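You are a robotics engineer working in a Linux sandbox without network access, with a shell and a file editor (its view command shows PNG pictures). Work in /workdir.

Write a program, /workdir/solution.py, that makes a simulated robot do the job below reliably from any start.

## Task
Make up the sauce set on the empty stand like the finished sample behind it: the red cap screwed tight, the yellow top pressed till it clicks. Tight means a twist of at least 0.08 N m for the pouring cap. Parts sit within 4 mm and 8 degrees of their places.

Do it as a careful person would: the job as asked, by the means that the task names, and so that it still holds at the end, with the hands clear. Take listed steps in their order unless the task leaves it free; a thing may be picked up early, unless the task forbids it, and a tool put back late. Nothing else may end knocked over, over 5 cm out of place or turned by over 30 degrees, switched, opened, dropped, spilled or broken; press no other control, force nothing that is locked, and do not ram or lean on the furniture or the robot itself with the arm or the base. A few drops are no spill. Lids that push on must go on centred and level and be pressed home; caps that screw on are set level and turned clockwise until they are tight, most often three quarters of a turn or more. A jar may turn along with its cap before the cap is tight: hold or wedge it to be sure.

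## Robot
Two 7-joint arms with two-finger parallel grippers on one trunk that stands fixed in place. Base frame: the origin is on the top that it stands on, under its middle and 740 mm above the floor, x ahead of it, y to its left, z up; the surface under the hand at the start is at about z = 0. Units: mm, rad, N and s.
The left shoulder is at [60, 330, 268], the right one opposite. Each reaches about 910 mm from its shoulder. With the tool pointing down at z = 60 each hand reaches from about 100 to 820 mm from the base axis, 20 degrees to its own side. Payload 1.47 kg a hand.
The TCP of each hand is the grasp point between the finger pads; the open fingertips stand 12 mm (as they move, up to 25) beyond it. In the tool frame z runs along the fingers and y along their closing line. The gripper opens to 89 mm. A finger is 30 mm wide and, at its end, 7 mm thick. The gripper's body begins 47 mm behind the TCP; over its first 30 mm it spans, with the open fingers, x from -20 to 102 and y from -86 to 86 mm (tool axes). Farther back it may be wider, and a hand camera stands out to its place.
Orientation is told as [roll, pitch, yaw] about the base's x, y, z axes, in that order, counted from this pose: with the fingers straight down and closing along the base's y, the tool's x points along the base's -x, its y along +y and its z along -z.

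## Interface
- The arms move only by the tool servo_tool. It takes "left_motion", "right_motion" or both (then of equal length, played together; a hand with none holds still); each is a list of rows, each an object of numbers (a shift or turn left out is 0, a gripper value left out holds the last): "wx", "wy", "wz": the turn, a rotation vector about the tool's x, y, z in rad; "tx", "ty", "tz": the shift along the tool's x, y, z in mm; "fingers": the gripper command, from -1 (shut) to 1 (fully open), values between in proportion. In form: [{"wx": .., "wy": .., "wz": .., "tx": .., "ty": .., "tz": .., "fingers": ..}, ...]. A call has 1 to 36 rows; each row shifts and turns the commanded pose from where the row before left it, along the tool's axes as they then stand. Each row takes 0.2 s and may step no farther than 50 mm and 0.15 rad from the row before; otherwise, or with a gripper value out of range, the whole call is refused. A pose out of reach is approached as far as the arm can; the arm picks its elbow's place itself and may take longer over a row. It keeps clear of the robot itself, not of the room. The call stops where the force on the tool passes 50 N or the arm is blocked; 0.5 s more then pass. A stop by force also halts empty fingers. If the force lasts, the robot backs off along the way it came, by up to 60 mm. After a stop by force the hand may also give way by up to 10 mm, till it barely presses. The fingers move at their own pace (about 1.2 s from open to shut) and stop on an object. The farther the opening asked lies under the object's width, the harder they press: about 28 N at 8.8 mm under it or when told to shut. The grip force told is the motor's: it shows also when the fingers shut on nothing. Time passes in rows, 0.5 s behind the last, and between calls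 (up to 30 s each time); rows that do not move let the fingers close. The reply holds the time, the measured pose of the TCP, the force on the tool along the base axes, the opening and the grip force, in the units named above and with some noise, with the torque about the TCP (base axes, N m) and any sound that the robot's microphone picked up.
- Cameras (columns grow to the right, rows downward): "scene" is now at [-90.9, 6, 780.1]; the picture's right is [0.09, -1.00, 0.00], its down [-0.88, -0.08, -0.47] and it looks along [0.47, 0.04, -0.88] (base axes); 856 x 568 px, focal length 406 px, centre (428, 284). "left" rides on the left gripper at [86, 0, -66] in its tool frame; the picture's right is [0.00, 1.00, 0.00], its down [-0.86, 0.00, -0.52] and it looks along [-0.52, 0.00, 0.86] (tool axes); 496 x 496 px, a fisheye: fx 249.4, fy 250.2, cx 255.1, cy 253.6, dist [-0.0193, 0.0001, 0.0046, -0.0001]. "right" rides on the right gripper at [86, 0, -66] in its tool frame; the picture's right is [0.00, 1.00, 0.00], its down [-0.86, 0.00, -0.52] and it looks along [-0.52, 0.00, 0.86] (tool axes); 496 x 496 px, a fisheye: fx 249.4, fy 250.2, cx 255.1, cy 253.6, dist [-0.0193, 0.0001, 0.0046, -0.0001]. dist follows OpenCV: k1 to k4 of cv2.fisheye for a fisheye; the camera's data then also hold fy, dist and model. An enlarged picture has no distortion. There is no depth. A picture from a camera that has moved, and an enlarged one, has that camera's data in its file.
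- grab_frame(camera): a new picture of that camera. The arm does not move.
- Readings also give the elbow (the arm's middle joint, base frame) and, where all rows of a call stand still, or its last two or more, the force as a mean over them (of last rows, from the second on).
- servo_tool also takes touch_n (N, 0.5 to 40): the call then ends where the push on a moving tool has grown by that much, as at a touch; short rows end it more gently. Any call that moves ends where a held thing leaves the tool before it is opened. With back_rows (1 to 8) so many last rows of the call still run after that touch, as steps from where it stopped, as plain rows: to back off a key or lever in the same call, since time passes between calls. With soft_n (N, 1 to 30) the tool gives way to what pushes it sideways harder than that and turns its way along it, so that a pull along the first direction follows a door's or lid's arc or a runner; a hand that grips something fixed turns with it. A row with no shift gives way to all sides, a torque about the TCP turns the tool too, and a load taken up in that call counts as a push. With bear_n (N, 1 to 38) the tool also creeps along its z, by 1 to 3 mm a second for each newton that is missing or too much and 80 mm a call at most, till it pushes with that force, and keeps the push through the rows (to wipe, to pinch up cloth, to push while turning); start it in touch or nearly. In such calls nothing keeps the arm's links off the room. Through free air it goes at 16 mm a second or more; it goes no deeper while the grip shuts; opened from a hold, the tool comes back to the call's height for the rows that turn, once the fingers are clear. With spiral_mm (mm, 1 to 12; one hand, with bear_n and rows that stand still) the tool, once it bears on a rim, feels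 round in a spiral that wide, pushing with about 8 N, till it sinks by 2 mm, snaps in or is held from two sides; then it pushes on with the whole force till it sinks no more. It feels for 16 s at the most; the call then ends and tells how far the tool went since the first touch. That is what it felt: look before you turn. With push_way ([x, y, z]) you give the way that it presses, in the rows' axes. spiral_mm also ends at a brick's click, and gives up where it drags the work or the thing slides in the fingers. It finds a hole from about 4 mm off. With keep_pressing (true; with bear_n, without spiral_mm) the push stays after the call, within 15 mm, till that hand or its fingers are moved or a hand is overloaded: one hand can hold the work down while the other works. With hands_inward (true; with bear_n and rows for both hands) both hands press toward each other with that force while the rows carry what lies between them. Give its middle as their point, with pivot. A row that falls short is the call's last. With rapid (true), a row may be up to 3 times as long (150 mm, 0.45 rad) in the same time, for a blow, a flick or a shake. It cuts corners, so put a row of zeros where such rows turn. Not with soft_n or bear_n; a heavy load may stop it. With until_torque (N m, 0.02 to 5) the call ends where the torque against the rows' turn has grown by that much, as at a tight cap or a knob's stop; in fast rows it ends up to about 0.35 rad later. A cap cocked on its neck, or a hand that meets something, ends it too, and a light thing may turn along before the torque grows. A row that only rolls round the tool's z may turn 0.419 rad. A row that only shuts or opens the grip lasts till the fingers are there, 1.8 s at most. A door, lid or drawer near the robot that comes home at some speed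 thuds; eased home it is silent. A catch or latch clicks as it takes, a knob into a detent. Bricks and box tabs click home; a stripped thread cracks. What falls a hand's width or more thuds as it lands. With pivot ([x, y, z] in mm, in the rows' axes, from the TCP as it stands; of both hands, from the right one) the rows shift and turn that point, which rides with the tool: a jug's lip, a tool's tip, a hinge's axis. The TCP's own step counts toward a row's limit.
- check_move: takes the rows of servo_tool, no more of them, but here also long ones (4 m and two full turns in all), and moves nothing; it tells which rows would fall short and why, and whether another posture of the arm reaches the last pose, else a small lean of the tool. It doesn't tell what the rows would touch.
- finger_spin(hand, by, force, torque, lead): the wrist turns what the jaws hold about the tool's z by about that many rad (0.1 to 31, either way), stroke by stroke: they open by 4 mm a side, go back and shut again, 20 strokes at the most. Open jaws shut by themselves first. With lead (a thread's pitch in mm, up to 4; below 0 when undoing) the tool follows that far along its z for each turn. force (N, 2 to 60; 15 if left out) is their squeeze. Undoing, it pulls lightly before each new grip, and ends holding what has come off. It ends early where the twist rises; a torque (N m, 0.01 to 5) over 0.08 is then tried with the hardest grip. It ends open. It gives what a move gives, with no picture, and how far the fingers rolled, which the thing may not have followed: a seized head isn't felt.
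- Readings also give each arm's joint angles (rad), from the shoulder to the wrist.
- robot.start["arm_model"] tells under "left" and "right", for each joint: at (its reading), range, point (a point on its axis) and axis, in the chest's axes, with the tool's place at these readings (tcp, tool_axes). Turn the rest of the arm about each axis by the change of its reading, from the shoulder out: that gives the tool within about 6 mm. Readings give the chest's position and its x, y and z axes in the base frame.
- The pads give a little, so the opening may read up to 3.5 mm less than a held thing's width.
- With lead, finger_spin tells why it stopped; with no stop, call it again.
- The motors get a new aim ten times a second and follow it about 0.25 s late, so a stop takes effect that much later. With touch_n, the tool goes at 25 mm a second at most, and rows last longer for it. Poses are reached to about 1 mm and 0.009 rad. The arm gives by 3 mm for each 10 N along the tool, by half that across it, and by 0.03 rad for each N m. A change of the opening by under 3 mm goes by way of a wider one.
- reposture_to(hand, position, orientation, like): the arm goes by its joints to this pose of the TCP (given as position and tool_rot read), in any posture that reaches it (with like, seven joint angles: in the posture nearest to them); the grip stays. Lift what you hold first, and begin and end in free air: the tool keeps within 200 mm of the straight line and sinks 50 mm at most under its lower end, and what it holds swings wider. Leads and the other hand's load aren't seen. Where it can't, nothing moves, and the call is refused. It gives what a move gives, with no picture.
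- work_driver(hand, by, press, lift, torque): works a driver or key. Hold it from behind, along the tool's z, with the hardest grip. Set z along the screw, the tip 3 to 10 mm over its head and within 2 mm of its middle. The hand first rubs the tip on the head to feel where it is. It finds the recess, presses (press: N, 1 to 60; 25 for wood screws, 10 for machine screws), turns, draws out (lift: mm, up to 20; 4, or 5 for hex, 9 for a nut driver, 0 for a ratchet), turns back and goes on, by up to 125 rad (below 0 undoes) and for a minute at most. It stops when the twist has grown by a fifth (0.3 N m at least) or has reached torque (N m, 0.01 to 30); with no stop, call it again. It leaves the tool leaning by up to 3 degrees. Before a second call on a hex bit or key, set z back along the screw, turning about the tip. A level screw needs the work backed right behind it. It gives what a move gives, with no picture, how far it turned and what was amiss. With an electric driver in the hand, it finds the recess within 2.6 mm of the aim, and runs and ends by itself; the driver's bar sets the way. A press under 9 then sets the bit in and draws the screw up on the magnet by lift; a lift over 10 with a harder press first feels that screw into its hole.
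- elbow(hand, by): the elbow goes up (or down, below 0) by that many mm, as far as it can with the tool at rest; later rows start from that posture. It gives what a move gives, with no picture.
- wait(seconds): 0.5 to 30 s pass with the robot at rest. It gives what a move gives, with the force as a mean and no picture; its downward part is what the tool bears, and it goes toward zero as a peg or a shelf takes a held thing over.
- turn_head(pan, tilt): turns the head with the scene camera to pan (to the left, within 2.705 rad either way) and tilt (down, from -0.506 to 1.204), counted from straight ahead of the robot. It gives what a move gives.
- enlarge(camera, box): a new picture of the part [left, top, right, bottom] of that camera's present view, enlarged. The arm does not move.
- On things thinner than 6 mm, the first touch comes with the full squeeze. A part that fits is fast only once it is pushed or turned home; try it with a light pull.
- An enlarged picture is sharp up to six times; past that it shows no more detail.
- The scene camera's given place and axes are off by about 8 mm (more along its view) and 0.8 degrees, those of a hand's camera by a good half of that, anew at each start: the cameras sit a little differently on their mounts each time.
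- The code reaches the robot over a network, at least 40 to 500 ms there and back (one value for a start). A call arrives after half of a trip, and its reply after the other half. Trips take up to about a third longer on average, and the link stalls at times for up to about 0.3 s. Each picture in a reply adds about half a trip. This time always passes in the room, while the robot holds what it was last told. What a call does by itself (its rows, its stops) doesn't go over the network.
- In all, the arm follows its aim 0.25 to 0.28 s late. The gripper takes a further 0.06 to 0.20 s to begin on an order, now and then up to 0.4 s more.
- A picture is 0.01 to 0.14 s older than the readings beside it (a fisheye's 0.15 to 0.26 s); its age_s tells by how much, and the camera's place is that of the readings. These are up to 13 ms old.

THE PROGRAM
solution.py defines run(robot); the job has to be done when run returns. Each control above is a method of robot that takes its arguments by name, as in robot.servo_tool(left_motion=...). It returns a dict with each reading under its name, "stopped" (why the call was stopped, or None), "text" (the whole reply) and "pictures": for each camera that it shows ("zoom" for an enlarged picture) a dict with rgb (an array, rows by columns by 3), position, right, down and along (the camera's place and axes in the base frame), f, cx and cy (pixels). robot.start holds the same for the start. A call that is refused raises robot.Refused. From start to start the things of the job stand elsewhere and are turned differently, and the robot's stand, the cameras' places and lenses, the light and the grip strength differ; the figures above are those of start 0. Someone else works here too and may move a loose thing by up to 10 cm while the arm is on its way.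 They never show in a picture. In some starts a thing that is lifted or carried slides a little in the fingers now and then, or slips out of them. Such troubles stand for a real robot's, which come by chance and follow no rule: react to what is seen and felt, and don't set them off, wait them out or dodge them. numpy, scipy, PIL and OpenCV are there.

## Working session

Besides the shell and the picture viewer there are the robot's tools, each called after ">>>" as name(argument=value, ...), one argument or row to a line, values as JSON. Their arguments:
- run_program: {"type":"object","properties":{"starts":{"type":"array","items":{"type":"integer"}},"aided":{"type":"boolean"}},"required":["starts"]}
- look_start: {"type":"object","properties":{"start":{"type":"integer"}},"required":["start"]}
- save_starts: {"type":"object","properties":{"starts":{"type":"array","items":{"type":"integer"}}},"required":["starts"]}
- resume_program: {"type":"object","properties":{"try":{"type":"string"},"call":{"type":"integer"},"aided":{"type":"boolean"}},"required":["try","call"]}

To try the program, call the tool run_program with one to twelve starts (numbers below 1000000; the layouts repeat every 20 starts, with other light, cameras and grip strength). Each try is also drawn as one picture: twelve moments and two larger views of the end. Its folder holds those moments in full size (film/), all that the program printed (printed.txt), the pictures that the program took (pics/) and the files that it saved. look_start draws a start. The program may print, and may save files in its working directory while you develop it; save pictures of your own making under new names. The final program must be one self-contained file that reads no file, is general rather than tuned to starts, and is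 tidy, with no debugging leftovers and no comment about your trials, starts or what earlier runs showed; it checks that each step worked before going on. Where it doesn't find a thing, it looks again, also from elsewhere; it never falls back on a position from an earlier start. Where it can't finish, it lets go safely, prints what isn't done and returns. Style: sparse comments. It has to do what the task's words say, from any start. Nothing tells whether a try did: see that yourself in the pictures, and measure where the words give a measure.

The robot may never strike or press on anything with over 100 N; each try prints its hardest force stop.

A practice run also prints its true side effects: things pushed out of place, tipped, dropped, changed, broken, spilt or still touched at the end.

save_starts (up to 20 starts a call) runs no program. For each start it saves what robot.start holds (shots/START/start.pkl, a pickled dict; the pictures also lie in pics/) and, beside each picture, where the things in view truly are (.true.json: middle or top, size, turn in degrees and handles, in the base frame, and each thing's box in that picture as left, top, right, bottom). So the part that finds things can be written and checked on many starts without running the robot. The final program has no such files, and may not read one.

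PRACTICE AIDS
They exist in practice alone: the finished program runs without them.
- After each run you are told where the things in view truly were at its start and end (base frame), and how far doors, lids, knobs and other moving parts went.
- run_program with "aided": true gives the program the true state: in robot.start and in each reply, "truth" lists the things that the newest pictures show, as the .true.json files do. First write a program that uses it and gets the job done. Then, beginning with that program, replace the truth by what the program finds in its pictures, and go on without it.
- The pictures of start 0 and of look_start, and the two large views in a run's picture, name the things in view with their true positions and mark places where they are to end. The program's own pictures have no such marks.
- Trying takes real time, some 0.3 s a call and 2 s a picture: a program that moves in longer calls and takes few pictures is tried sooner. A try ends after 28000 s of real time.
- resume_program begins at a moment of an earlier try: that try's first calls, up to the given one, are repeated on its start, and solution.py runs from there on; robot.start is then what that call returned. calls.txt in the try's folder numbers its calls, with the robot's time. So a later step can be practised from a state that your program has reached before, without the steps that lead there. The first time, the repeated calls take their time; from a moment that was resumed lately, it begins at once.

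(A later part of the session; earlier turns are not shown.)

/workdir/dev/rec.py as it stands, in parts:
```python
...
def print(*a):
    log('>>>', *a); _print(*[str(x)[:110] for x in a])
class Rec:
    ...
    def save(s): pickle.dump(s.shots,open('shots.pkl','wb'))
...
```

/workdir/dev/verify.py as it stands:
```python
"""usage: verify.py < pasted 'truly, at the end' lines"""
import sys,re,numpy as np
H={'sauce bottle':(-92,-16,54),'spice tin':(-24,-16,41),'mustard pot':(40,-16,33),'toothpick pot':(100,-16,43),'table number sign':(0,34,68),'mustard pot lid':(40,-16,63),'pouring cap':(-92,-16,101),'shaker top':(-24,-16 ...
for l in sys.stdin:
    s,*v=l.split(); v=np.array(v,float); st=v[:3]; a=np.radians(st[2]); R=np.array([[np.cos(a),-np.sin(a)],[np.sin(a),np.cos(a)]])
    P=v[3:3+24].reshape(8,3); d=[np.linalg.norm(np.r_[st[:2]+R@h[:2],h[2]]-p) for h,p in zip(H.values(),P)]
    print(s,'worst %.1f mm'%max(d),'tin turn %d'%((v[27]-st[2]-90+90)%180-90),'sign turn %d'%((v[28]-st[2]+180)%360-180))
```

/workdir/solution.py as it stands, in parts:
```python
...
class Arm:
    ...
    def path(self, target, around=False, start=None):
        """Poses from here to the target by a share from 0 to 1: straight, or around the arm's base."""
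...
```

>>> run_program(
  starts=[148,149,150,151,152,153,154,155,156,157,158,159],
)

```text
start 148: the program ran to its end; ended at 848 s after 505 calls; force stops 0; side effects: none; picture: runs/045_start148/film.png
truly, at the start (base frame, mm): sauce stand middle [262.0, 43.0, 15.0], turned -86.0 degrees; sauce bottle middle [366.0, -95.0, 44.0], turned -98.0 degrees; spice tin middle [467.0, 249.0, 31.0], turned 18.0 degrees; mustard pot middle [153.0, 146.0, 23.0], turned -97.0 degrees; toothpick pot middle [409.0, 28.0, 33.0], turned 176.0 degrees; table number sign middle [157.0, 405.0, 66.0], turned -53.0 degrees; mustard pot lid middle [287.0, 304.0, 14.0], turned 101.0 degrees; pouring cap middle [205.0, 233.0, 17.0], turned 142.0 degrees; shaker top middle [191.0, -143.0, 7.0], turned -121.0 degrees; sample mustard pot lid middle [514.0, 30.0, 63.0], turned -90.0 degrees; sample toothpick pot middle [514.0, -30.0, 43.0], turned -90.0 degrees; sample shaker top middle [514.0, 94.0, 69.0], turned 0.0 degrees; sample pouring cap middle [514.0, 162.0, 101.0], turned -90.0 degrees; sample mustard pot middle [514.0, 30.0, 33.0], turned -90.0 degrees; sample table number sign middle [564.0, 70.0, 68.0], turned -90.0 degrees; sample spice tin middle [514.0, 94.0, 41.0], turned 0.0 degrees
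truly, at the end (base frame, mm): sauce stand middle [261.0, 42.0, 15.0], turned -85.0 degrees; sauce bottle middle [238.0, 134.0, 54.0], turned -110.0 degrees; spice tin middle [243.0, 64.0, 41.0], turned 5.0 degrees; mustard pot middle [249.0, 1.0, 33.0], turned -153.0 degrees; toothpick pot middle [252.0, -59.0, 43.0], turned 106.0 degrees; table number sign middle [295.0, 44.0, 68.0], turned -85.0 degrees; mustard pot lid middle [249.0, 1.0, 63.0], turned 135.0 degrees; pouring cap middle [238.0, 134.0, 101.0], turned 86.0 degrees; shaker top middle [243.0, 64.0, 69.0], turned -115.0 degrees; sign holder middle [157.0, 405.0, 12.0], turned -53.0 degrees
Trouble: the sauce bottle is not to be seen.
Trouble: the left arm cannot take the table sign that way.
Trouble: the left arm cannot take the table sign that way.
Trouble: the left arm fell short.
The sauce set is made up.

start 149: the program ran to its end; ended at 718 s after 471 calls; force stops 0; side effects: none; picture: runs/045_start149/film.png
truly, at the start (base frame, mm): sauce stand middle [298.0, -18.0, 15.0], turned -85.0 degrees; sauce bottle middle [472.0, -46.0, 44.0], turned 2.0 degrees; spice tin middle [263.0, 338.0, 31.0], turned -165.0 degrees; mustard pot middle [432.0, 59.0, 23.0], turned -8.0 degrees; toothpick pot middle [185.0, -400.0, 33.0], turned -111.0 degrees; table number sign middle [384.0, 262.0, 66.0], turned -92.0 degrees; mustard pot lid middle [430.0, 168.0, 14.0], turned 71.0 degrees; pouring cap middle [232.0, 168.0, 17.0], turned -118.0 degrees; shaker top middle [424.0, -137.0, 7.0], turned -157.0 degrees; sample pouring cap middle [564.0, 62.0, 101.0], turned -90.0 degrees; sign holder middle [384.0, 262.0, 12.0], turned -92.0 degrees; sample toothpick pot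 middle [564.0, -130.0, 43.0], turned -90.0 degrees; sample sauce bottle middle [564.0, 62.0, 54.0], turned -90.0 degrees; sample mustard pot lid middle [564.0, -70.0, 63.0], turned -90.0 degrees; sample shaker top middle [564.0, -6.0, 69.0], turned 0.0 degrees; sample mustard pot middle [564.0, -70.0, 33.0], turned -90.0 degrees
truly, at the end (base frame, mm): sauce stand middle [298.0, -18.0, 15.0], turned -85.0 degrees; sauce bottle middle [274.0, 73.0, 54.0], turned 97.0 degrees; spice tin middle [280.0, 5.0, 41.0], turned -176.0 degrees; mustard pot middle [286.0, -59.0, 33.0], turned 99.0 degrees; toothpick pot middle [291.0, -119.0, 43.0], turned -150.0 degrees; table number sign middle [332.0, -16.0, 68.0], turned -85.0 degrees; mustard pot lid middle [287.0, -59.0, 63.0], turned -104.0 degrees; pouring cap middle [274.0, 73.0, 101.0], turned 82.0 degrees; shaker top middle [280.0, 5.0, 69.0], turned -32.0 degrees
Trouble: the mustard pot is not where it was.
The sauce set is made up.

start 150: the program ran to its end; ended at 664 s after 423 calls; force stops 0; side effects: none; picture: runs/045_start150/film.png
truly, at the start (base frame, mm): sauce stand middle [318.0, 39.0, 15.0], turned -101.0 degrees; sauce bottle middle [168.0, 56.0, 44.0], turned 162.0 degrees; spice tin middle [407.0, 222.0, 31.0], turned 74.0 degrees; mustard pot middle [107.0, -211.0, 23.0], turned 79.0 degrees; toothpick pot middle [379.0, -210.0, 33.0], turned -79.0 degrees; table number sign middle [317.0, 308.0, 66.0], turned -124.0 degrees; mustard pot lid middle [175.0, 140.0, 14.0], turned 143.0 degrees; pouring cap middle [204.0, 209.0, 17.0], turned -71.0 degrees; shaker top middle [382.0, -272.0, 7.0], turned -11.0 degrees; sample card middle [580.0, -230.0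, 35.0], turned -90.0 degrees; sample toothpick pot middle [564.0, -80.0, 43.0], turned -90.0 degrees; sample pouring cap middle [564.0, 112.0, 101.0], turned -90.0 degrees; sample mustard pot lid middle [564.0, -20.0, 63.0], turned -90.0 degrees; sample shaker top middle [564.0, 44.0, 69.0], turned 0.0 degrees; sample mustard pot middle [564.0, -20.0, 33.0], turned -90.0 degrees; sample sauce bottle middle [564.0, 112.0, 54.0], turned -90.0 degrees
truly, at the end (base frame, mm): sauce stand middle [317.0, 39.0, 15.0], turned -101.0 degrees; sauce bottle middle [319.0, 132.0, 54.0], turned 165.0 degrees; spice tin middle [307.0, 65.0, 41.0], turned -11.0 degrees; mustard pot middle [293.0, 2.0, 33.0], turned -81.0 degrees; toothpick pot middle [282.0, -55.0, 43.0], turned -89.0 degrees; table number sign middle [351.0, 32.0, 68.0], turned -100.0 degrees; mustard pot lid middle [293.0, 3.0, 63.0], turned 147.0 degrees; pouring cap middle [319.0, 132.0, 101.0], turned -83.0 degrees; shaker top middle [307.0, 65.0, 69.0], turned 23.0 degrees; sign holder middle [317.0, 308.0, 12.0], turned -124.0 degrees
The sauce set is made up.

start 151: the program ran to its end; ended at 706 s after 394 calls; force stops 0; side effects: none; picture: runs/045_start151/film.png
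truly, at the start (base frame, mm): sauce stand middle [302.0, -30.0, 15.0], turned -91.0 degrees; sauce bottle middle [106.0, -75.0, 44.0], turned -164.0 degrees; spice tin middle [269.0, 216.0, 31.0], turned 174.0 degrees; mustard pot middle [112.0, -160.0, 23.0], turned -102.0 degrees; toothpick pot middle [387.0, -152.0, 33.0], turned 103.0 degrees; table number sign middle [388.0, 232.0, 66.0], turned -71.0 degrees; mustard pot lid middle [415.0, 86.0, 14.0], turned -32.0 degrees; pouring cap middle [169.0, 71.0, 17.0], turned 20.0 degrees; shaker top middle [208.0, -123.0, 7.0], turned -3.0 degrees; sample pouring cap middle [564.0, 62.0, 101.0], turned -90.0 degrees; sign holder middle [388.0, 232.0, 12.0], turned -71.0 degrees; sample sauce bottle middle [564.0, 62.0, 54.0], turned -90.0 degrees; sample mustard pot lid middle [564.0, -70.0, 63.0], turned -90.0 degrees; sample toothpick pot middle [564.0, -130.0, 43.0], turned -90.0 degrees; sample shaker top middle [564.0, -6.0, 69.0], turned 0.0 degrees; sample mustard pot middle [564.0, -70.0, 33.0], turned -90.0 degrees
truly, at the end (base frame, mm): sauce stand middle [302.0, -30.0, 15.0], turned -91.0 degrees; sauce bottle middle [287.0, 63.0, 54.0], turned -76.0 degrees; spice tin middle [287.0, -6.0, 41.0], turned -1.0 degrees; mustard pot middle [286.0, -71.0, 33.0], turned 91.0 degrees; toothpick pot middle [284.0, -129.0, 43.0], turned -168.0 degrees; table number sign middle [336.0, -31.0, 68.0], turned -92.0 degrees; mustard pot lid middle [286.0, -70.0, 63.0], turned -153.0 degrees; pouring cap middle [287.0, 63.0, 101.0], turned 107.0 degrees; shaker top middle [287.0, -6.0, 69.0], turned -93.0 degrees
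The sauce set is made up.

start 152: the program ran to its end; ended at 669 s after 441 calls; force stops 0; side effects: none; picture: runs/045_start152/film.png
truly, at the start (base frame, mm): sauce stand middle [354.0, -31.0, 15.0], turned -83.0 degrees; sauce bottle middle [175.0, -237.0, 44.0], turned -13.0 degrees; spice tin middle [129.0, -20.0, 31.0], turned -102.0 degrees; mustard pot middle [361.0, -234.0, 23.0], turned 129.0 degrees; toothpick pot middle [430.0, 170.0, 33.0], turned 63.0 degrees; table number sign middle [300.0, 280.0, 66.0], turned -121.0 degrees; mustard pot lid middle [176.0, 248.0, 14.0], turned -175.0 degrees; pouring cap middle [186.0, 111.0, 17.0], turned -92.0 degrees; shaker top middle [248.0, -323.0, 7.0], turned -138.0 degrees; sample mustard pot lid middle [564.0, -70.0, 63.0], turned -90.0 degrees; sample toothpick pot middle [564.0, -130.0, 43.0], turned -90.0 degrees; sample shaker top middle [564.0, -6.0, 69.0], turned 0.0 degrees; sample mustard pot middle [564.0, -70.0, 33.0], turned -90.0 degrees; sample pouring cap middle [564.0, 62.0, 101.0], turned -90.0 degrees; sample table number sign middle [614.0, -30.0, 68.0], turned -90.0 degrees; sample spice tin middle [564.0, -6.0, 41.0], turned 0.0 degrees
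truly, at the end (base frame, mm): sauce stand middle [354.0, -31.0, 15.0], turned -83.0 degrees; sauce bottle middle [327.0, 57.0, 54.0], turned 21.0 degrees; spice tin middle [336.0, -8.0, 41.0], turned 7.0 degrees; mustard pot middle [344.0, -74.0, 33.0], turned -24.0 degrees; toothpick pot middle [349.0, -133.0, 43.0], turned 106.0 degrees; table number sign middle [388.0, -27.0, 68.0], turned -83.0 degrees; mustard pot lid middle [344.0, -74.0, 63.0], turned 158.0 degrees; pouring cap middle [327.0, 57.0, 101.0], turned 154.0 degrees; shaker top middle [336.0, -8.0, 69.0], turned 142.0 degrees; sign holder middle [300.0, 280.0, 12.0], turned -121.0 degrees
Trouble: the mustard pot is not where it was.
The sauce set is made up.

start 153: the program ran to its end; ended at 743 s after 437 calls; force stops 0; side effects: none; picture: runs/045_start153/film.png
truly, at the start (base frame, mm): sauce stand middle [300.0, -30.0, 15.0], turned -90.0 degrees; sauce bottle middle [428.0, -308.0, 44.0], turned 40.0 degrees; spice tin middle [170.0, -93.0, 31.0], turned -55.0 degrees; mustard pot middle [285.0, -216.0, 23.0], turned 40.0 degrees; toothpick pot middle [348.0, -254.0, 33.0], turned -13.0 degrees; table number sign middle [290.0, 272.0, 66.0], turned -89.0 degrees; mustard pot lid middle [517.0, 180.0, 14.0], turned 55.0 degrees; pouring cap middle [145.0, 101.0, 17.0], turned 85.0 degrees; shaker top middle [238.0, -384.0, 7.0], turned 175.0 degrees; sample pouring cap middle [564.0, 62.0, 101.0], turned -90.0 degrees; sample shaker top middle [564.0, -6.0, 69.0], turned 0.0 degrees; sample sauce bottle middle [564.0, 62.0, 54.0], turned -90.0 degrees; sample spice tin middle [564.0, -6.0, 41.0], turned 0.0 degrees; sample mustard pot lid middle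 [564.0, -70.0, 63.0], turned -90.0 degrees; sample table number sign middle [614.0, -30.0, 68.0], turned -90.0 degrees; sample mustard pot middle [564.0, -70.0, 33.0], turned -90.0 degrees
truly, at the end (base frame, mm): sauce stand middle [300.0, -30.0, 15.0], turned -90.0 degrees; sauce bottle middle [285.0, 63.0, 54.0], turned 173.0 degrees; spice tin middle [285.0, -5.0, 41.0], turned -179.0 degrees; mustard pot middle [285.0, -71.0, 33.0], turned -155.0 degrees; toothpick pot middle [284.0, -130.0, 43.0], turned 17.0 degrees; table number sign middle [334.0, -31.0, 68.0], turned -89.0 degrees; mustard pot lid middle [284.0, -71.0, 63.0], turned -125.0 degrees; pouring cap middle [285.0, 63.0, 101.0], turned 175.0 degrees; shaker top middle [285.0, -5.0, 69.0], turned -75.0 degrees
The sauce set is made up.

start 154: the program ran to its end; ended at 788 s after 440 calls; force stops 0; side effects: none; picture: runs/045_start154/film.png
truly, at the start (base frame, mm): sauce stand middle [289.0, 65.0, 15.0], turned -91.0 degrees; sauce bottle middle [265.0, -176.0, 44.0], turned -22.0 degrees; spice tin middle [137.0, 204.0, 31.0], turned -148.0 degrees; mustard pot middle [412.0, 3.0, 23.0], turned -170.0 degrees; toothpick pot middle [477.0, -85.0, 33.0], turned -161.0 degrees; table number sign middle [351.0, 367.0, 66.0], turned -127.0 degrees; mustard pot lid middle [161.0, 68.0, 14.0], turned 148.0 degrees; pouring cap middle [356.0, 249.0, 17.0], turned 52.0 degrees; shaker top middle [251.0, -269.0, 7.0], turned 4.0 degrees; sample pouring cap middle [564.0, 162.0, 101.0], turned -90.0 degrees; sample toothpick pot middle [564.0, -30.0, 43.0], turned -90.0 degrees; sample mustard pot lid middle [564.0, 30.0, 63.0], turned -90.0 degrees; sample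 shaker top middle [564.0, 94.0, 69.0], turned 0.0 degrees; sample sauce bottle middle [564.0, 162.0, 54.0], turned -90.0 degrees; sign holder middle [351.0, 367.0, 12.0], turned -127.0 degrees; sample card middle [580.0, -180.0, 35.0], turned -90.0 degrees
truly, at the end (base frame, mm): sauce stand middle [288.0, 65.0, 15.0], turned -91.0 degrees; sauce bottle middle [272.0, 157.0, 54.0], turned -143.0 degrees; spice tin middle [274.0, 89.0, 41.0], turned 180.0 degrees; mustard pot middle [272.0, 24.0, 33.0], turned 114.0 degrees; toothpick pot middle [270.0, -34.0, 43.0], turned -87.0 degrees; table number sign middle [322.0, 64.0, 68.0], turned -89.0 degrees; mustard pot lid middle [272.0, 25.0, 63.0], turned 147.0 degrees; pouring cap middle [272.0, 157.0, 101.0], turned 51.0 degrees; shaker top middle [274.0, 89.0, 69.0], turned 78.0 degrees; sign holder middle [350.0, 367.0, 12.0], turned -126.0 degrees; divider middle [90.0, -890.0, 36.0], turned -90.0 degrees; divider holder middle [90.0, -890.0, 11.0], turned -90.0 degrees
Trouble: the sauce bottle or a thing beside it has moved.
The sauce set is made up.

start 155: the program ran to its end; ended at 800 s after 426 calls; force stops 0; side effects: none; picture: runs/045_start155/film.png
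truly, at the start (base frame, mm): sauce stand middle [308.0, -91.0, 15.0], turned -91.0 degrees; sauce bottle middle [200.0, -24.0, 44.0], turned 158.0 degrees; spice tin middle [293.0, 200.0, 31.0], turned 145.0 degrees; mustard pot middle [482.0, -223.0, 23.0], turned -166.0 degrees; toothpick pot middle [475.0, 47.0, 33.0], turned 82.0 degrees; table number sign middle [400.0, 117.0, 66.0], turned -65.0 degrees; mustard pot lid middle [405.0, -86.0, 14.0], turned -3.0 degrees; pouring cap middle [180.0, 55.0, 17.0], turned 13.0 degrees; shaker top middle [216.0, -201.0, 7.0], turned 94.0 degrees; sample mustard pot lid middle [564.0, -120.0, 63.0], turned -90.0 degrees; sample toothpick pot middle [564.0, -180.0, 43.0], turned -90.0 degrees; sample shaker top middle [564.0, -56.0, 69.0], turned 0.0 degrees; sample mustard pot middle [564.0, -120.0, 33.0], turned -90.0 degrees; sample spice tin middle [564.0, -56.0, 41.0], turned 0.0 degrees; sample table number sign middle [614.0, -80.0, 68.0], turned -90.0 degrees; sample pouring cap middle [564.0, 12.0, 101.0], turned -90.0 degrees
truly, at the end (base frame, mm): sauce stand middle [308.0, -90.0, 15.0], turned -91.0 degrees; sauce bottle middle [295.0, 3.0, 54.0], turned -128.0 degrees; spice tin middle [294.0, -66.0, 41.0], turned -1.0 degrees; mustard pot middle [291.0, -129.0, 33.0], turned -78.0 degrees; toothpick pot middle [290.0, -190.0, 43.0], turned -25.0 degrees; table number sign middle [342.0, -91.0, 68.0], turned -91.0 degrees; mustard pot lid middle [291.0, -128.0, 63.0], turned 85.0 degrees; pouring cap middle [295.0, 3.0, 101.0], turned -93.0 degrees; shaker top middle [294.0, -66.0, 69.0], turned 17.0 degrees
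Trouble: the yellow top is not where it was.
The sauce set is made up.

start 156: the program ran to its end; ended at 702 s after 424 calls; force stops 0; side effects: none; picture: runs/045_start156/film.png
truly, at the start (base frame, mm): sauce stand middle [286.0, 48.0, 15.0], turned -100.0 degrees; sauce bottle middle [482.0, -89.0, 44.0], turned 11.0 degrees; spice tin middle [424.0, 108.0, 31.0], turned 154.0 degrees; mustard pot middle [400.0, 29.0, 23.0], turned -8.0 degrees; toothpick pot middle [91.0, -14.0, 33.0], turned -32.0 degrees; table number sign middle [299.0, 384.0, 66.0], turned -92.0 degrees; mustard pot lid middle [424.0, 425.0, 14.0], turned -14.0 degrees; pouring cap middle [288.0, 269.0, 17.0], turned 98.0 degrees; shaker top middle [318.0, -143.0, 7.0], turned -128.0 degrees; sample toothpick pot middle [564.0, -30.0, 43.0], turned -90.0 degrees; sample mustard pot lid middle [564.0, 30.0, 63.0], turned -90.0 degrees; sample card middle [580.0, -180.0, 35.0], turned -90.0 degrees; sample mustard pot middle [564.0, 30.0, 33.0], turned -90.0 degrees; sample shaker top middle [564.0, 94.0, 69.0], turned 0.0 degrees; sample table number sign middle [614.0, 70.0, 68.0], turned -90.0 degrees; sample pouring cap middle [564.0, 162.0, 101.0], turned -90.0 degrees
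truly, at the end (base frame, mm): sauce stand middle [285.0, 48.0, 15.0], turned -100.0 degrees; sauce bottle middle [285.0, 140.0, 54.0], turned -108.0 degrees; spice tin middle [274.0, 74.0, 41.0], turned -10.0 degrees; mustard pot middle [264.0, 12.0, 33.0], turned -93.0 degrees; toothpick pot middle [252.0, -48.0, 43.0], turned -133.0 degrees; table number sign middle [318.0, 41.0, 68.0], turned -99.0 degrees; mustard pot lid middle [264.0, 12.0, 63.0], turned -175.0 degrees; pouring cap middle [285.0, 140.0, 101.0], turned 131.0 degrees; shaker top middle [274.0, 74.0, 69.0], turned -139.0 degrees; sign holder middle [298.0, 384.0, 12.0], turned -92.0 degrees; divider middle [90.0, -890.0, 36.0], turned -90.0 degrees; divider holder middle [90.0, -890.0, 11.0], turned -90.0 degrees
Trouble: the sauce bottle is not to be seen.
Trouble: the toothpick pot is not to be seen.
The sauce set is made up.

start 157: the program ran to its end; ended at 624 s after 424 calls; force stops 0; side effects: none; picture: runs/045_start157/film.png
truly, at the start (base frame, mm): sauce stand middle [292.0, 40.0, 15.0], turned -87.0 degrees; sauce bottle middle [133.0, -128.0, 44.0], turned -73.0 degrees; spice tin middle [148.0, 214.0, 31.0], turned -176.0 degrees; mustard pot middle [483.0, 43.0, 23.0], turned -77.0 degrees; toothpick pot middle [402.0, -93.0, 33.0], turned -92.0 degrees; table number sign middle [334.0, 415.0, 66.0], turned -79.0 degrees; mustard pot lid middle [421.0, 137.0, 14.0], turned -61.0 degrees; pouring cap middle [269.0, 287.0, 17.0], turned 11.0 degrees; shaker top middle [207.0, -178.0, 7.0], turned 169.0 degrees; sample pouring cap middle [564.0, 162.0, 101.0], turned -90.0 degrees; sample card middle [580.0, -180.0, 35.0], turned -90.0 degrees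; sample toothpick pot middle [564.0, -30.0, 43.0], turned -90.0 degrees; sample sauce bottle middle [564.0, 162.0, 54.0], turned -90.0 degrees; sample shaker top middle [564.0, 94.0, 69.0], turned 0.0 degrees; sign holder middle [334.0, 415.0, 12.0], turned -79.0 degrees; sample mustard pot lid middle [564.0, 30.0, 63.0], turned -90.0 degrees
truly, at the end (base frame, mm): sauce stand middle [292.0, 39.0, 15.0], turned -87.0 degrees; sauce bottle middle [271.0, 130.0, 54.0], turned 63.0 degrees; spice tin middle [276.0, 62.0, 41.0], turned -179.0 degrees; mustard pot middle [279.0, -2.0, 33.0], turned -149.0 degrees; toothpick pot middle [281.0, -62.0, 43.0], turned 0.0 degrees; table number sign middle [325.0, 41.0, 68.0], turned -87.0 degrees; mustard pot lid middle [279.0, -2.0, 63.0], turned 2.0 degrees; pouring cap middle [271.0, 130.0, 101.0], turned -62.0 degrees; shaker top middle [276.0, 62.0, 69.0], turned 66.0 degrees; sign holder middle [333.0, 415.0, 12.0], turned -79.0 degrees; divider middle [90.0, -890.0, 36.0], turned -90.0 degrees; divider holder middle [90.0, -890.0, 11.0], turned -90.0 degrees
The sauce set is made up.

start 158: the program ran to its end; ended at 710 s after 443 calls; force stops 0; side effects: none; picture: runs/045_start158/film.png
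truly, at the start (base frame, mm): sauce stand middle [267.0, -12.0, 15.0], turned -91.0 degrees; sauce bottle middle [125.0, -157.0, 44.0], turned -87.0 degrees; spice tin middle [105.0, 80.0, 31.0], turned 50.0 degrees; mustard pot middle [300.0, -198.0, 23.0], turned 54.0 degrees; toothpick pot middle [88.0, -39.0, 33.0], turned 23.0 degrees; table number sign middle [287.0, 346.0, 66.0], turned -76.0 degrees; mustard pot lid middle [324.0, 184.0, 14.0], turned -161.0 degrees; pouring cap middle [130.0, 173.0, 17.0], turned -63.0 degrees; shaker top middle [406.0, -199.0, 7.0], turned -102.0 degrees; sample pouring cap middle [514.0, 112.0, 101.0], turned -90.0 degrees; sample sauce bottle middle [514.0, 112.0, 54.0], turned -90.0 degrees; sample shaker top middle [514.0, 44.0, 69.0], turned 0.0 degrees; sample spice tin middle [514.0, 44.0, 41.0], turned 0.0 degrees; sign holder middle [287.0, 346.0, 12.0], turned -76.0 degrees; sample table number sign middle [564.0, 20.0, 68.0], turned -90.0 degrees; sample mustard pot lid middle [514.0, -20.0, 63.0], turned -90.0 degrees
truly, at the end (base frame, mm): sauce stand middle [267.0, -13.0, 15.0], turned -91.0 degrees; sauce bottle middle [251.0, 80.0, 54.0], turned -74.0 degrees; spice tin middle [252.0, 10.0, 41.0], turned -1.0 degrees; mustard pot middle [251.0, -52.0, 33.0], turned -126.0 degrees; toothpick pot middle [249.0, -112.0, 43.0], turned 143.0 degrees; table number sign middle [301.0, -13.0, 68.0], turned -90.0 degrees; mustard pot lid middle [251.0, -53.0, 63.0], turned 33.0 degrees; pouring cap middle [251.0, 80.0, 101.0], turned 41.0 degrees; shaker top middle [252.0, 10.0, 69.0], turned -145.0 degrees; sign holder middle [287.0, 346.0, 12.0], turned -75.0 degrees
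Trouble: the red cap is not where it was.
The sauce set is made up.

start 159: the program ran to its end; ended at 722 s after 399 calls; force stops 0; side effects: none; picture: runs/045_start159/film.png
truly, at the start (base frame, mm): sauce stand middle [279.0, -71.0, 15.0], turned -89.0 degrees; sauce bottle middle [430.0, -154.0, 44.0], turned 149.0 degrees; spice tin middle [174.0, -42.0, 31.0], turned -160.0 degrees; mustard pot middle [323.0, -265.0, 23.0], turned 165.0 degrees; toothpick pot middle [421.0, 56.0, 33.0], turned 47.0 degrees; table number sign middle [307.0, 257.0, 66.0], turned -93.0 degrees; mustard pot lid middle [197.0, 163.0, 14.0], turned -17.0 degrees; pouring cap middle [265.0, 170.0, 17.0], turned 119.0 degrees; shaker top middle [186.0, -224.0, 7.0], turned -108.0 degrees; sample pouring cap middle [564.0, 62.0, 101.0], turned -90.0 degrees; sample sauce bottle middle [564.0, 62.0, 54.0], turned -90.0 degrees; sample shaker top middle [564.0, -6.0, 69.0], turned 0.0 degrees; sample spice tin middle [564.0, -6.0, 41.0], turned 0.0 degrees; sample table number sign middle [614.0, -30.0, 68.0], turned -90.0 degrees; sample mustard pot lid middle [564.0, -70.0, 63.0], turned -90.0 degrees; sample sauce stand middle [580.0, -30.0, 15.0], turned -90.0 degrees
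truly, at the end (base frame, mm): sauce stand middle [279.0, -71.0, 15.0], turned -89.0 degrees; sauce bottle middle [262.0, 21.0, 54.0], turned -80.0 degrees; spice tin middle [263.0, -46.0, 41.0], turned -180.0 degrees; mustard pot middle [263.0, -111.0, 33.0], turned -12.0 degrees; toothpick pot middle [263.0, -170.0, 43.0], turned 48.0 degrees; table number sign middle [313.0, -70.0, 68.0], turned -90.0 degrees; mustard pot lid middle [263.0, -111.0, 63.0], turned -107.0 degrees; pouring cap middle [262.0, 21.0, 101.0], turned -71.0 degrees; shaker top middle [263.0, -46.0, 69.0], turned -10.0 degrees
The sauce set is made up.
```

```bash
cd /workdir && md5sum solution.py dev/final_v3.py && python3 dev/verify.py <<'EOF'
148 261 42 -85 238 134 54 243 64 41 249 1 33 252 -59 43 295 44 68 249 1 63 238 134 101 243 64 69 5 -85
149 298 -18 -85 274 73 54 280 5 41 286 -59 33 291 -119 43 332 -16 68 287 -59 63 274 73 101 280 5 69 -176 -85
150 317 39 -101 319 132 54 307 65 41 293 2 33 282 -55 43 351 32 68 293 3 63 319 132 101 307 65 69 -11 -100
151 302 -30 -91 287 63 54 287 -6 41 286 -71 33 284 -129 43 336 -31 68 286 -70 63 287 63 101 287 -6 69 -1 -92
152 354 -31 -83 327 57 54 336 -8 41 344 -74 33 349 -133 43 388 -27 68 344 -74 63 327 57 101 336 -8 69 7 -83
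153 300 -30 -90 285 63 54 285 -5 41 285 -71 33 284 -130 43 334 -31 68 284 -71 63 285 63 101 285 -5 69 -179 -89
154 288 65 -91 272 157 54 274 89 41 272 24 33 270 -34 43 322 64 68 272 25 63 272 157 101 274 89 69 180 -89
155 308 -90 -91 295 3 54 294 -66 41 291 -129 33 290 -190 43 342 -91 68 291 -128 63 295 3 101 294 -66 69 -1 -91
156 285 48 -100 285 140 54 274 74 41 264 12 33 252 -48 43 318 41 68 264 12 63 285 140 101 274 74 69 -10 -99
157 292 39 -87 271 130 54 276 62 41 279 -2 33 281 -62 43 325 41 68 279 -2 63 271 130 101 276 62 69 -179 -87
158 267 -13 -91 251 80 54 252 10 41 251 -52 33 249 -112 43 301 -13 68 251 -53 63 251 80 101 252 10 69 -1 -90
159 279 -71 -89 262 21 54 263 -46 41 263 -111 33 263 -170 43 313 -70 68 263 -111 63 262 21 101 263 -46 69 -180 -90
EOF
ls runs/045_start148; echo; cat runs/045_start148/printed.txt; echo; tail -5 runs/045_start148/calls.txt | cut -c1-300; grep -n -i "tight\|click" solution.py
```

```text
5873750e300c1b8ea88a00f318ccc85c  solution.py
5873750e300c1b8ea88a00f318ccc85c  dev/final_v3.py
148 worst 2.0 mm tin turn 0 sign turn 0
149 worst 1.5 mm tin turn -1 sign turn 0
150 worst 1.3 mm tin turn 0 sign turn 1
151 worst 1.5 mm tin turn 0 sign turn -1
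152 worst 1.7 mm tin turn 0 sign turn 0
153 worst 1.4 mm tin turn 1 sign turn 1
154 worst 1.6 mm tin turn 1 sign turn 2
155 worst 1.7 mm tin turn 0 sign turn 0
156 worst 1.8 mm tin turn 0 sign turn 1
157 worst 1.2 mm tin turn -2 sign turn 0
158 worst 1.8 mm tin turn 0 sign turn 1
159 worst 2.2 mm tin turn -1 sign turn -1
calls.txt
film
film.png
pics
printed.txt
solution.py

Trouble: the sauce bottle is not to be seen.
Trouble: the left arm cannot take the table sign that way.
Trouble: the left arm cannot take the table sign that way.
Trouble: the left arm fell short.
The sauce set is made up.

501 841.8 s reposture_to
502 842.0 s grab_frame
503 844.1 s servo_tool
504 844.2 s enlarge
505 848.3 s reposture_to
1068:STEPS = 'tin', 'bottle', 'pot', 'picks', 'lid', 'cap', 'screw', 'top', 'click', 'sign'
1069:NEEDS = {**UNDER, 'screw': 'cap', 'click': 'top'}
1071:         'screw': 'screwing the red cap tight', 'click': 'pressing the yellow top home'}
1653:        tight = self.twist(turner, start, (len(stroke) - 1) * rad(7.5))
1657:        if not tight or gap > 2:
1658:            raise Trouble('the red cap is not tight')
1676:    def click(self):
1691:            raise Trouble('the yellow top has not clicked')
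```

View /workdir/runs/045_start148/film.png

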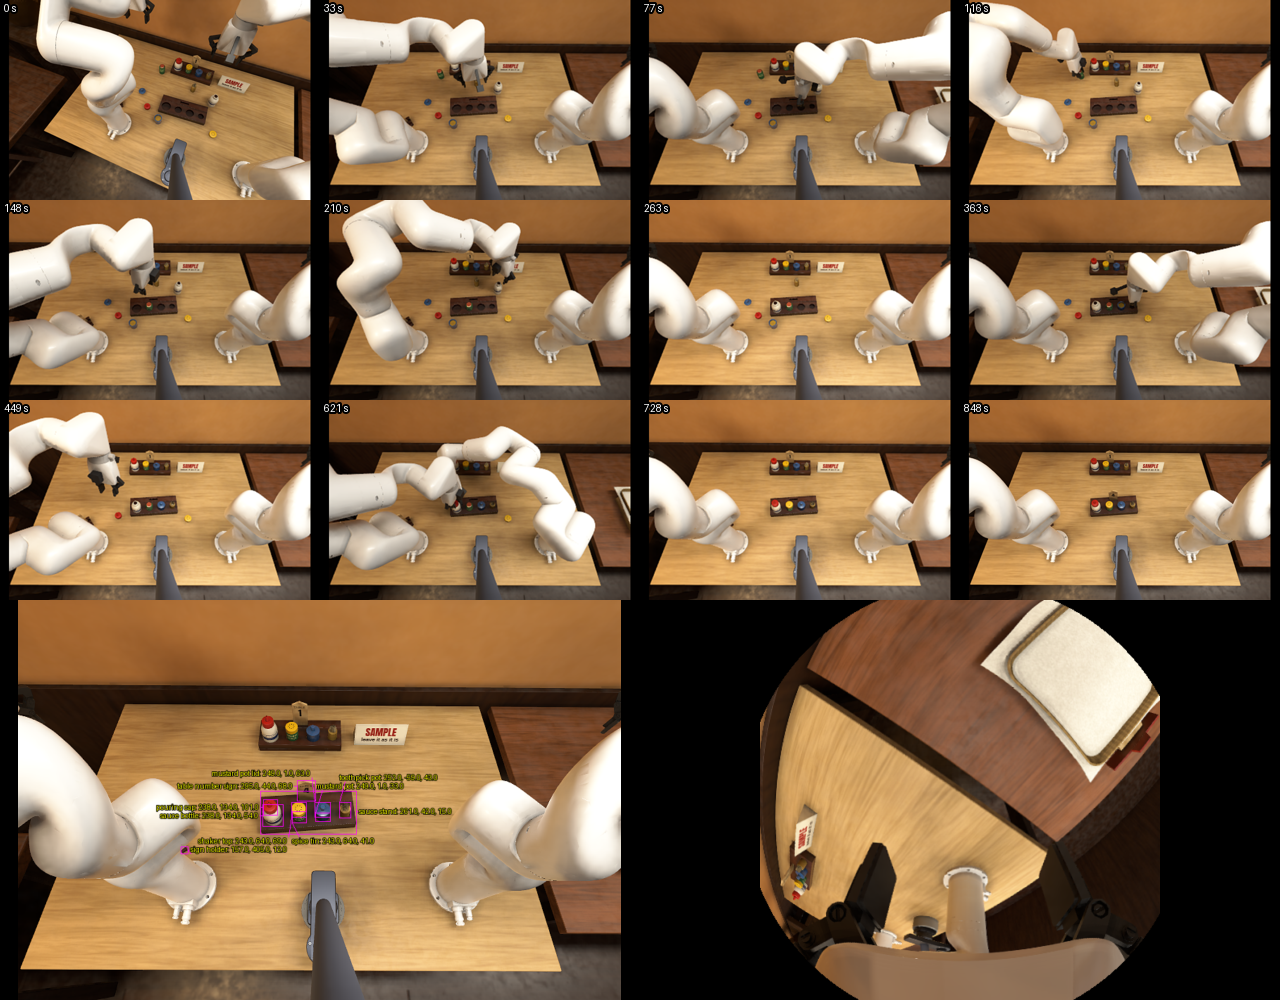

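```bash
cd /workdir && sed -n 1590,1767p solution.py
```

```text
        turns, obstacles = np.arange(48) * rad(7.5), self.table.bodies('bottle', 'cap')
        twists = [fingertips_at(foot + [0, 0, 82], turn, 0, 34) for turn in turns]
        holds = [fingertips_at(foot + [0, 0, 41], turn, -1.03, width) @ frame((0, 0, 3)) for turn in turns]
        gaps = np.array([min(clearance([(gripper(44), raised(twist, z))], [(gripper(width), holds[0])])
                             for z in (0, 30, 70)) for twist in twists])
        best = np.inf, None
        for holder, turner in (self.arms, self.arms[::-1]):
            costs = np.array([self.cost(turner, twist, 44, obstacles) for twist in twists])
            if costs.min() == np.inf:
                continue
            links = turner.spine(turner.posture(twists[costs.argmin()]))
            for i in range(0, 48, 2):
                cost, room = self.cost(holder, holds[i], width + SPARE, obstacles), np.roll(gaps, i)
                if cost >= best[0]:
                    continue
                between = norm(holder.spine(holder.posture(holds[i]))[:, None] - links, axis=2).min()
                for start, length in grid(np.arange(48), np.arange(5, 16)) if between > 135 else ():
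                    stroke = (start - np.arange(length + 1)) % 48
                    if room[stroke].min() > 4:
                        total = cost + costs[stroke].max() + 25 / room[stroke].min() + 50 / length + 600 / between
                        best = min(best, (total, (holder, holds[i], turner, [twists[k] for k in stroke])), key=first)
        if best[1] is None:
            raise Trouble('there is no room to hold the bottle')
        return best[1]

    def screw(self):
        table, width = self.table, GRIPS['bottle'][1]
        holder, hold, turner, stroke = self.best_hold()
        planned = table.pose('bottle')

        def follow(name):
            shift = (table.require(name) - planned)[:3, 3] * [1, 1, 0]
            if norm(shift) > 10:
                raise Trouble('the stand has moved')
            return frame(shift)

        def look_at_cap():
            view = turner.look(middle('cap', table.pose('cap')), 45)
            heights = [HOMES['cap'][2, 3] + z for z in (0, 3, 6)]
            table.put('cap', self.measure([view], 'cap', (2, 2, 2, 0, 0, 0), [holder.hand()], heights), 'stand')
            return table.pose('cap')[2, 3] - HOMES['cap'][2, 3]

        self.tried += [(holder, hold), (turner, stroke[0])]
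        self.go_over(holder, hold, width + SPARE)
        if not holder.can_follow([follow('bottle') @ hold]):
            raise Trouble(f'the {holder.side} arm cannot reach the bottle that way')
        holder.move(raised(follow('bottle') @ hold, 95))
        view = holder.look(middle('bottle', planned), 90)
        self.measure_stand(view)
        table.put('bottle', self.measure([view], 'bottle'), 'stand')
        holder.settle(raised(follow('bottle') @ hold, 80), within=0.8)
        if holder.feel(follow('bottle') @ hold, 3):
            raise Trouble('the hand touched something on its way to the bottle')
        holder.settle(follow('bottle') @ hold)
        if not holder.grip(width):
            raise Trouble('the bottle is not between the fingers')
        turner.jump(at_height(stroke[len(stroke) // 2], HIGH + 30), 44)
        turner.move(raised(follow('bottle') @ stroke[0], 45))
        look_at_cap()
        start = follow('cap') @ stroke[0]
        turner.settle(raised(start, 25))
        if turner.feel(start, 3):
            raise Trouble('the hand touched something on its way to the cap')
        tight = self.twist(turner, start, (len(stroke) - 1) * rad(7.5))
        turner.move(raised(turner.pose, 45), step=20)
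        gap = look_at_cap()
        self.withdraw()
        if not tight or gap > 2:
            raise Trouble('the red cap is not tight')

    def twist(self, arm, start, angle):
        """Turn the cap clockwise, stroke by stroke, until it has resisted twice; tells whether it did."""
        stiff = 0
        for _ in range(int(7 * np.pi / angle)):
            step = min(0.025, angle / 20) if stiff else angle / np.ceil(angle / 0.1)
            rows = [{'wz': step, 'tz': PITCH * step / (2 * np.pi)}] * (20 if stiff else round(angle / step))
            arm.settle(start, within=0.6)
            arm.fingers(GRIPS['cap'][1] - 8)
            stopped = arm.servo(rows, until_torque=0.22)['stopped']
            stiff = stiff + 1 if stopped or abs(arm.reading('torque')[2]) > 0.12 else 0
            arm.fingers(44)
            if stiff == 2:
                return True
            arm.servo([{'wz': -wrap(heading_of(start) - heading_of(arm.pose)) / 6}] * 6)
        return False

    def click(self):
        table, (arm, press) = self.table, self.best_press('top', 'tin')
        top = table.pose('top')
        self.go_over(arm, press, 40)
        if apart(top, table.require('top')) > 10:
            raise Trouble('the stand has moved')
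        arm.move(raised(press, 50))
        view = arm.look(middle('top', top), 70)
        self.measure_stand(view)
        press = frame((self.measure([view], 'top', (2, 2, 2, 0, 0, 0)) - top)[:3, 3] * [1, 1, 0]) @ press
        arm.fingers(0)
        arm.settle(raised(press, 6))
        arm.feel(raised(press, -14), 20, step=0.6)
        arm.move(raised(press, 50), step=15)
        if 'snap' not in self.rig.sounds:
            raise Trouble('the yellow top has not clicked')

    # -- the whole

    def done(self, step):
        return step in self.finished or step in self.table.load('stand')

    def bring(self, name):
        """Put a part in its place, or else to where and how it is easier to take."""
        pose = self.table.pose(name)
        if not (SHAPES[name].round and fallen(pose)) and self.pick(name, self.best_drop):
            self.place()
        elif name == 'sign' and not fallen(pose):
            raise Trouble('there is no room to grip the table sign')
        elif self.pick(name, self.best_rest):
            self.set_aside()
        else:
            self.drag(name)

    def do(self, step):
        self.get_ready(step)
        if step not in HOMES:
            getattr(self, step)()
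            self.finished.add(step)
        elif not self.done(step):
            self.finished -= {later for later in NEEDS if NEEDS[later] == step}
            self.rig.sounds = ''
            self.bring(step)
        self.tried = []

    def withdraw(self):
        """Open the hands and park them, the upper one first."""
        for arm in sorted(self.arms, key=lambda arm: -arm.pose[2, 3]):
            if arm.reading('grip_force') > 5:
                arm.fingers(arm.opening + 14)
            arm.park()

    def recover(self):
        """After trouble: set down what is held, look what has changed and get out of the way."""
        if self.held:
            self.set_aside() if self.held[0].loaded() else self.let_go()
        busy = [arm for arm in self.arms if not arm.parked]
        if len(busy) == 1 and busy[0].calibrated:
            if busy[0].reading('grip_force') > 5:
                busy[0].fingers(busy[0].opening + 14)
            busy[0].rise()
            self.table.review(busy[0].look())
        self.withdraw()

    def attempt(self, action, *arguments):
        """Carry out an action; tells whether the robot is free to go on."""
        for _ in range(4):
            try:
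                action(*arguments)
                return True
            except Exception as trouble:
                print(f'Trouble: {trouble}.')
                action, arguments = self.recover, ()
        return False

    def work(self):
        for step in (*STEPS, 'check', *STEPS):
            for _ in range(12):
                if self.done(step) or (step in NEEDS and not self.done(NEEDS[step])):
                    break
                if not self.attempt(self.do, step):
                    return
                if step in self.given_up:
                    break
        self.attempt(self.withdraw)


def run(robot):
    job = Job(robot)
    job.work()
    left = [TASKS[step] for step in STEPS if not job.done(step)]
    print(f'Not done: {", ".join(left)}.' if left else 'The sauce set is made up.')
```

```bash
cd /workdir && for d in runs/044_start* runs/045_start*; do cmp -s $d/solution.py solution.py && s=same || s=DIFF; echo "$d [$s]: $(tr '\n' '|' < $d/printed.txt)"; done
python3 - <<'EOF'
from PIL import Image, ImageDraw
import glob
fs = ['runs/044_start136/pics/398_zoom.png','runs/044_start136/pics/404_zoom.png','runs/044_start137/pics/390_zoom.png','runs/044_start137/pics/396_zoom.png','runs/044_start137/pics/400_zoom.png','runs/044_start137/pics/408_zoom.png','runs/044_start137/pics/445_zoom.png']
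import os
fs=[f for f in fs if os.path.exists(f)]
W=Image.new('RGB',(4*380,2*380))
for i,f in enumerate(fs):
    im=Image.open(f).convert('RGB'); im.thumbnail((380,380)); ImageDraw.Draw(im).text((4,4),f[9:],fill=(255,255,255)); W.paste(im,((i%4)*380,(i//4)*380))
W.save('dev/top_retries_044.png'); print(fs)
EOF
```

```text
runs/044_start136 [same]: Trouble: the mustard pot is not where it was.|Trouble: the yellow top does not sit right.|The sauce set is made up.|
runs/044_start137 [same]: Trouble: the spice tin is not where it was.|Trouble: the yellow top does not go in.|The sauce set is made up.|
runs/044_start138 [same]: Trouble: the red cap is not where it was.|The sauce set is made up.|
runs/044_start139 [same]: Trouble: the mustard lid is not where it was.|The sauce set is made up.|
runs/044_start140 [same]: Trouble: stopped in row 7 (right hand): the held thing left the tool; the commanded pose is now the measured one.|Trouble: the mustard lid is not where it was.|The sauce set is made up.|
runs/044_start141 [same]: The sauce set is made up.|
runs/044_start142 [same]: The sauce set is made up.|
runs/044_start143 [same]: Trouble: the sauce bottle or a thing beside it has moved.|The sauce set is made up.|
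runs/044_start144 [same]: Trouble: stopped in row 8 (right hand): the held thing left the tool; the commanded pose is now the measured one.|The sauce set is made up.|
runs/044_start145 [same]: The sauce set is made up.|
runs/044_start146 [same]: The sauce set is made up.|
runs/044_start147 [same]: The sauce set is made up.|
runs/045_start148 [same]: Trouble: the sauce bottle is not to be seen.|Trouble: the left arm cannot take the table sign that way.|Trouble: the left arm cannot take the table sign that way.|Trouble: the left arm fell short.|The sauce set is made up.|
runs/045_start149 [same]: Trouble: the mustard pot is not where it was.|The sauce set is made up.|
runs/045_start150 [same]: The sauce set is made up.|
runs/045_start151 [same]: The sauce set is made up.|
runs/045_start152 [same]: Trouble: the mustard pot is not where it was.|The sauce set is made up.|
runs/045_start153 [same]: The sauce set is made up.|
runs/045_start154 [same]: Trouble: the sauce bottle or a thing beside it has moved.|The sauce set is made up.|
runs/045_start155 [same]: Trouble: the yellow top is not where it was.|The sauce set is made up.|
runs/045_start156 [same]: Trouble: the sauce bottle is not to be seen.|Trouble: the toothpick pot is not to be seen.|The sauce set is made up.|
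runs/045_start157 [same]: The sauce set is made up.|
runs/045_start158 [same]: Trouble: the red cap is not where it was.|The sauce set is made up.|
runs/045_start159 [same]: The sauce set is made up.|
['runs/044_start136/pics/398_zoom.png', 'runs/044_start136/pics/404_zoom.png', 'runs/044_start137/pics/390_zoom.png', 'runs/044_start137/pics/396_zoom.png', 'runs/044_start137/pics/400_zoom.png', 'runs/044_start137/pics/408_zoom.png', 'runs/044_start137/pics/445_zoom.png']
```

View /workdir/dev/top_retries_044.png

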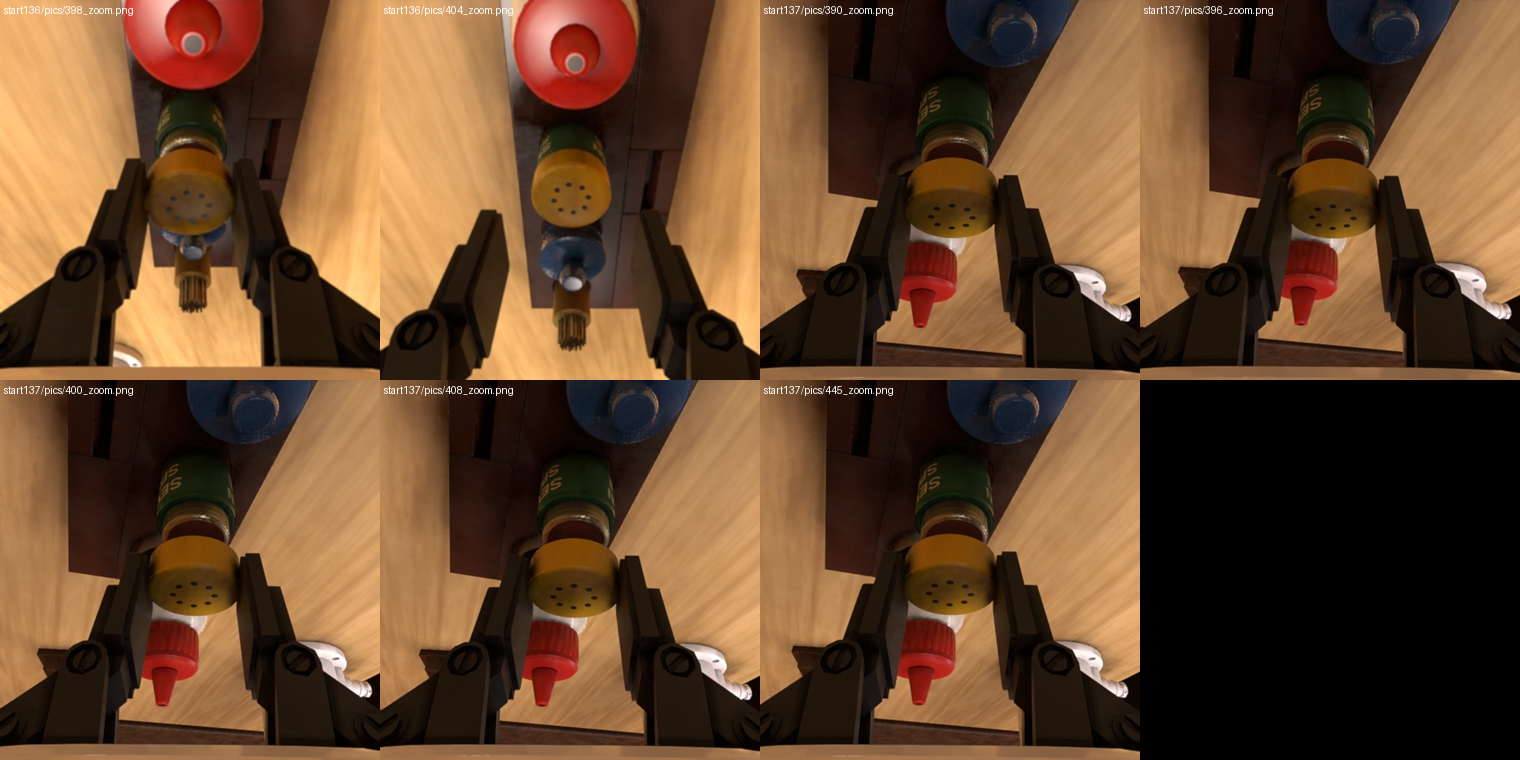

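```bash
cd /workdir && python3 - <<'EOF'
from PIL import Image, ImageDraw
import glob
W=Image.new('RGB',(4*400,3*300))
for i,s in enumerate(range(148,160)):
    f=sorted(glob.glob(f'runs/045_start{s}/pics/*_zoom.png'))[-1]
    im=Image.open(f).convert('RGB'); im.thumbnail((400,300)); ImageDraw.Draw(im).text((4,4),f[9:],fill=(255,255,255)); W.paste(im,((i%4)*400,(i//4)*300))
W.save('dev/ends_045.png')
EOF
```

```text
(no output)
```

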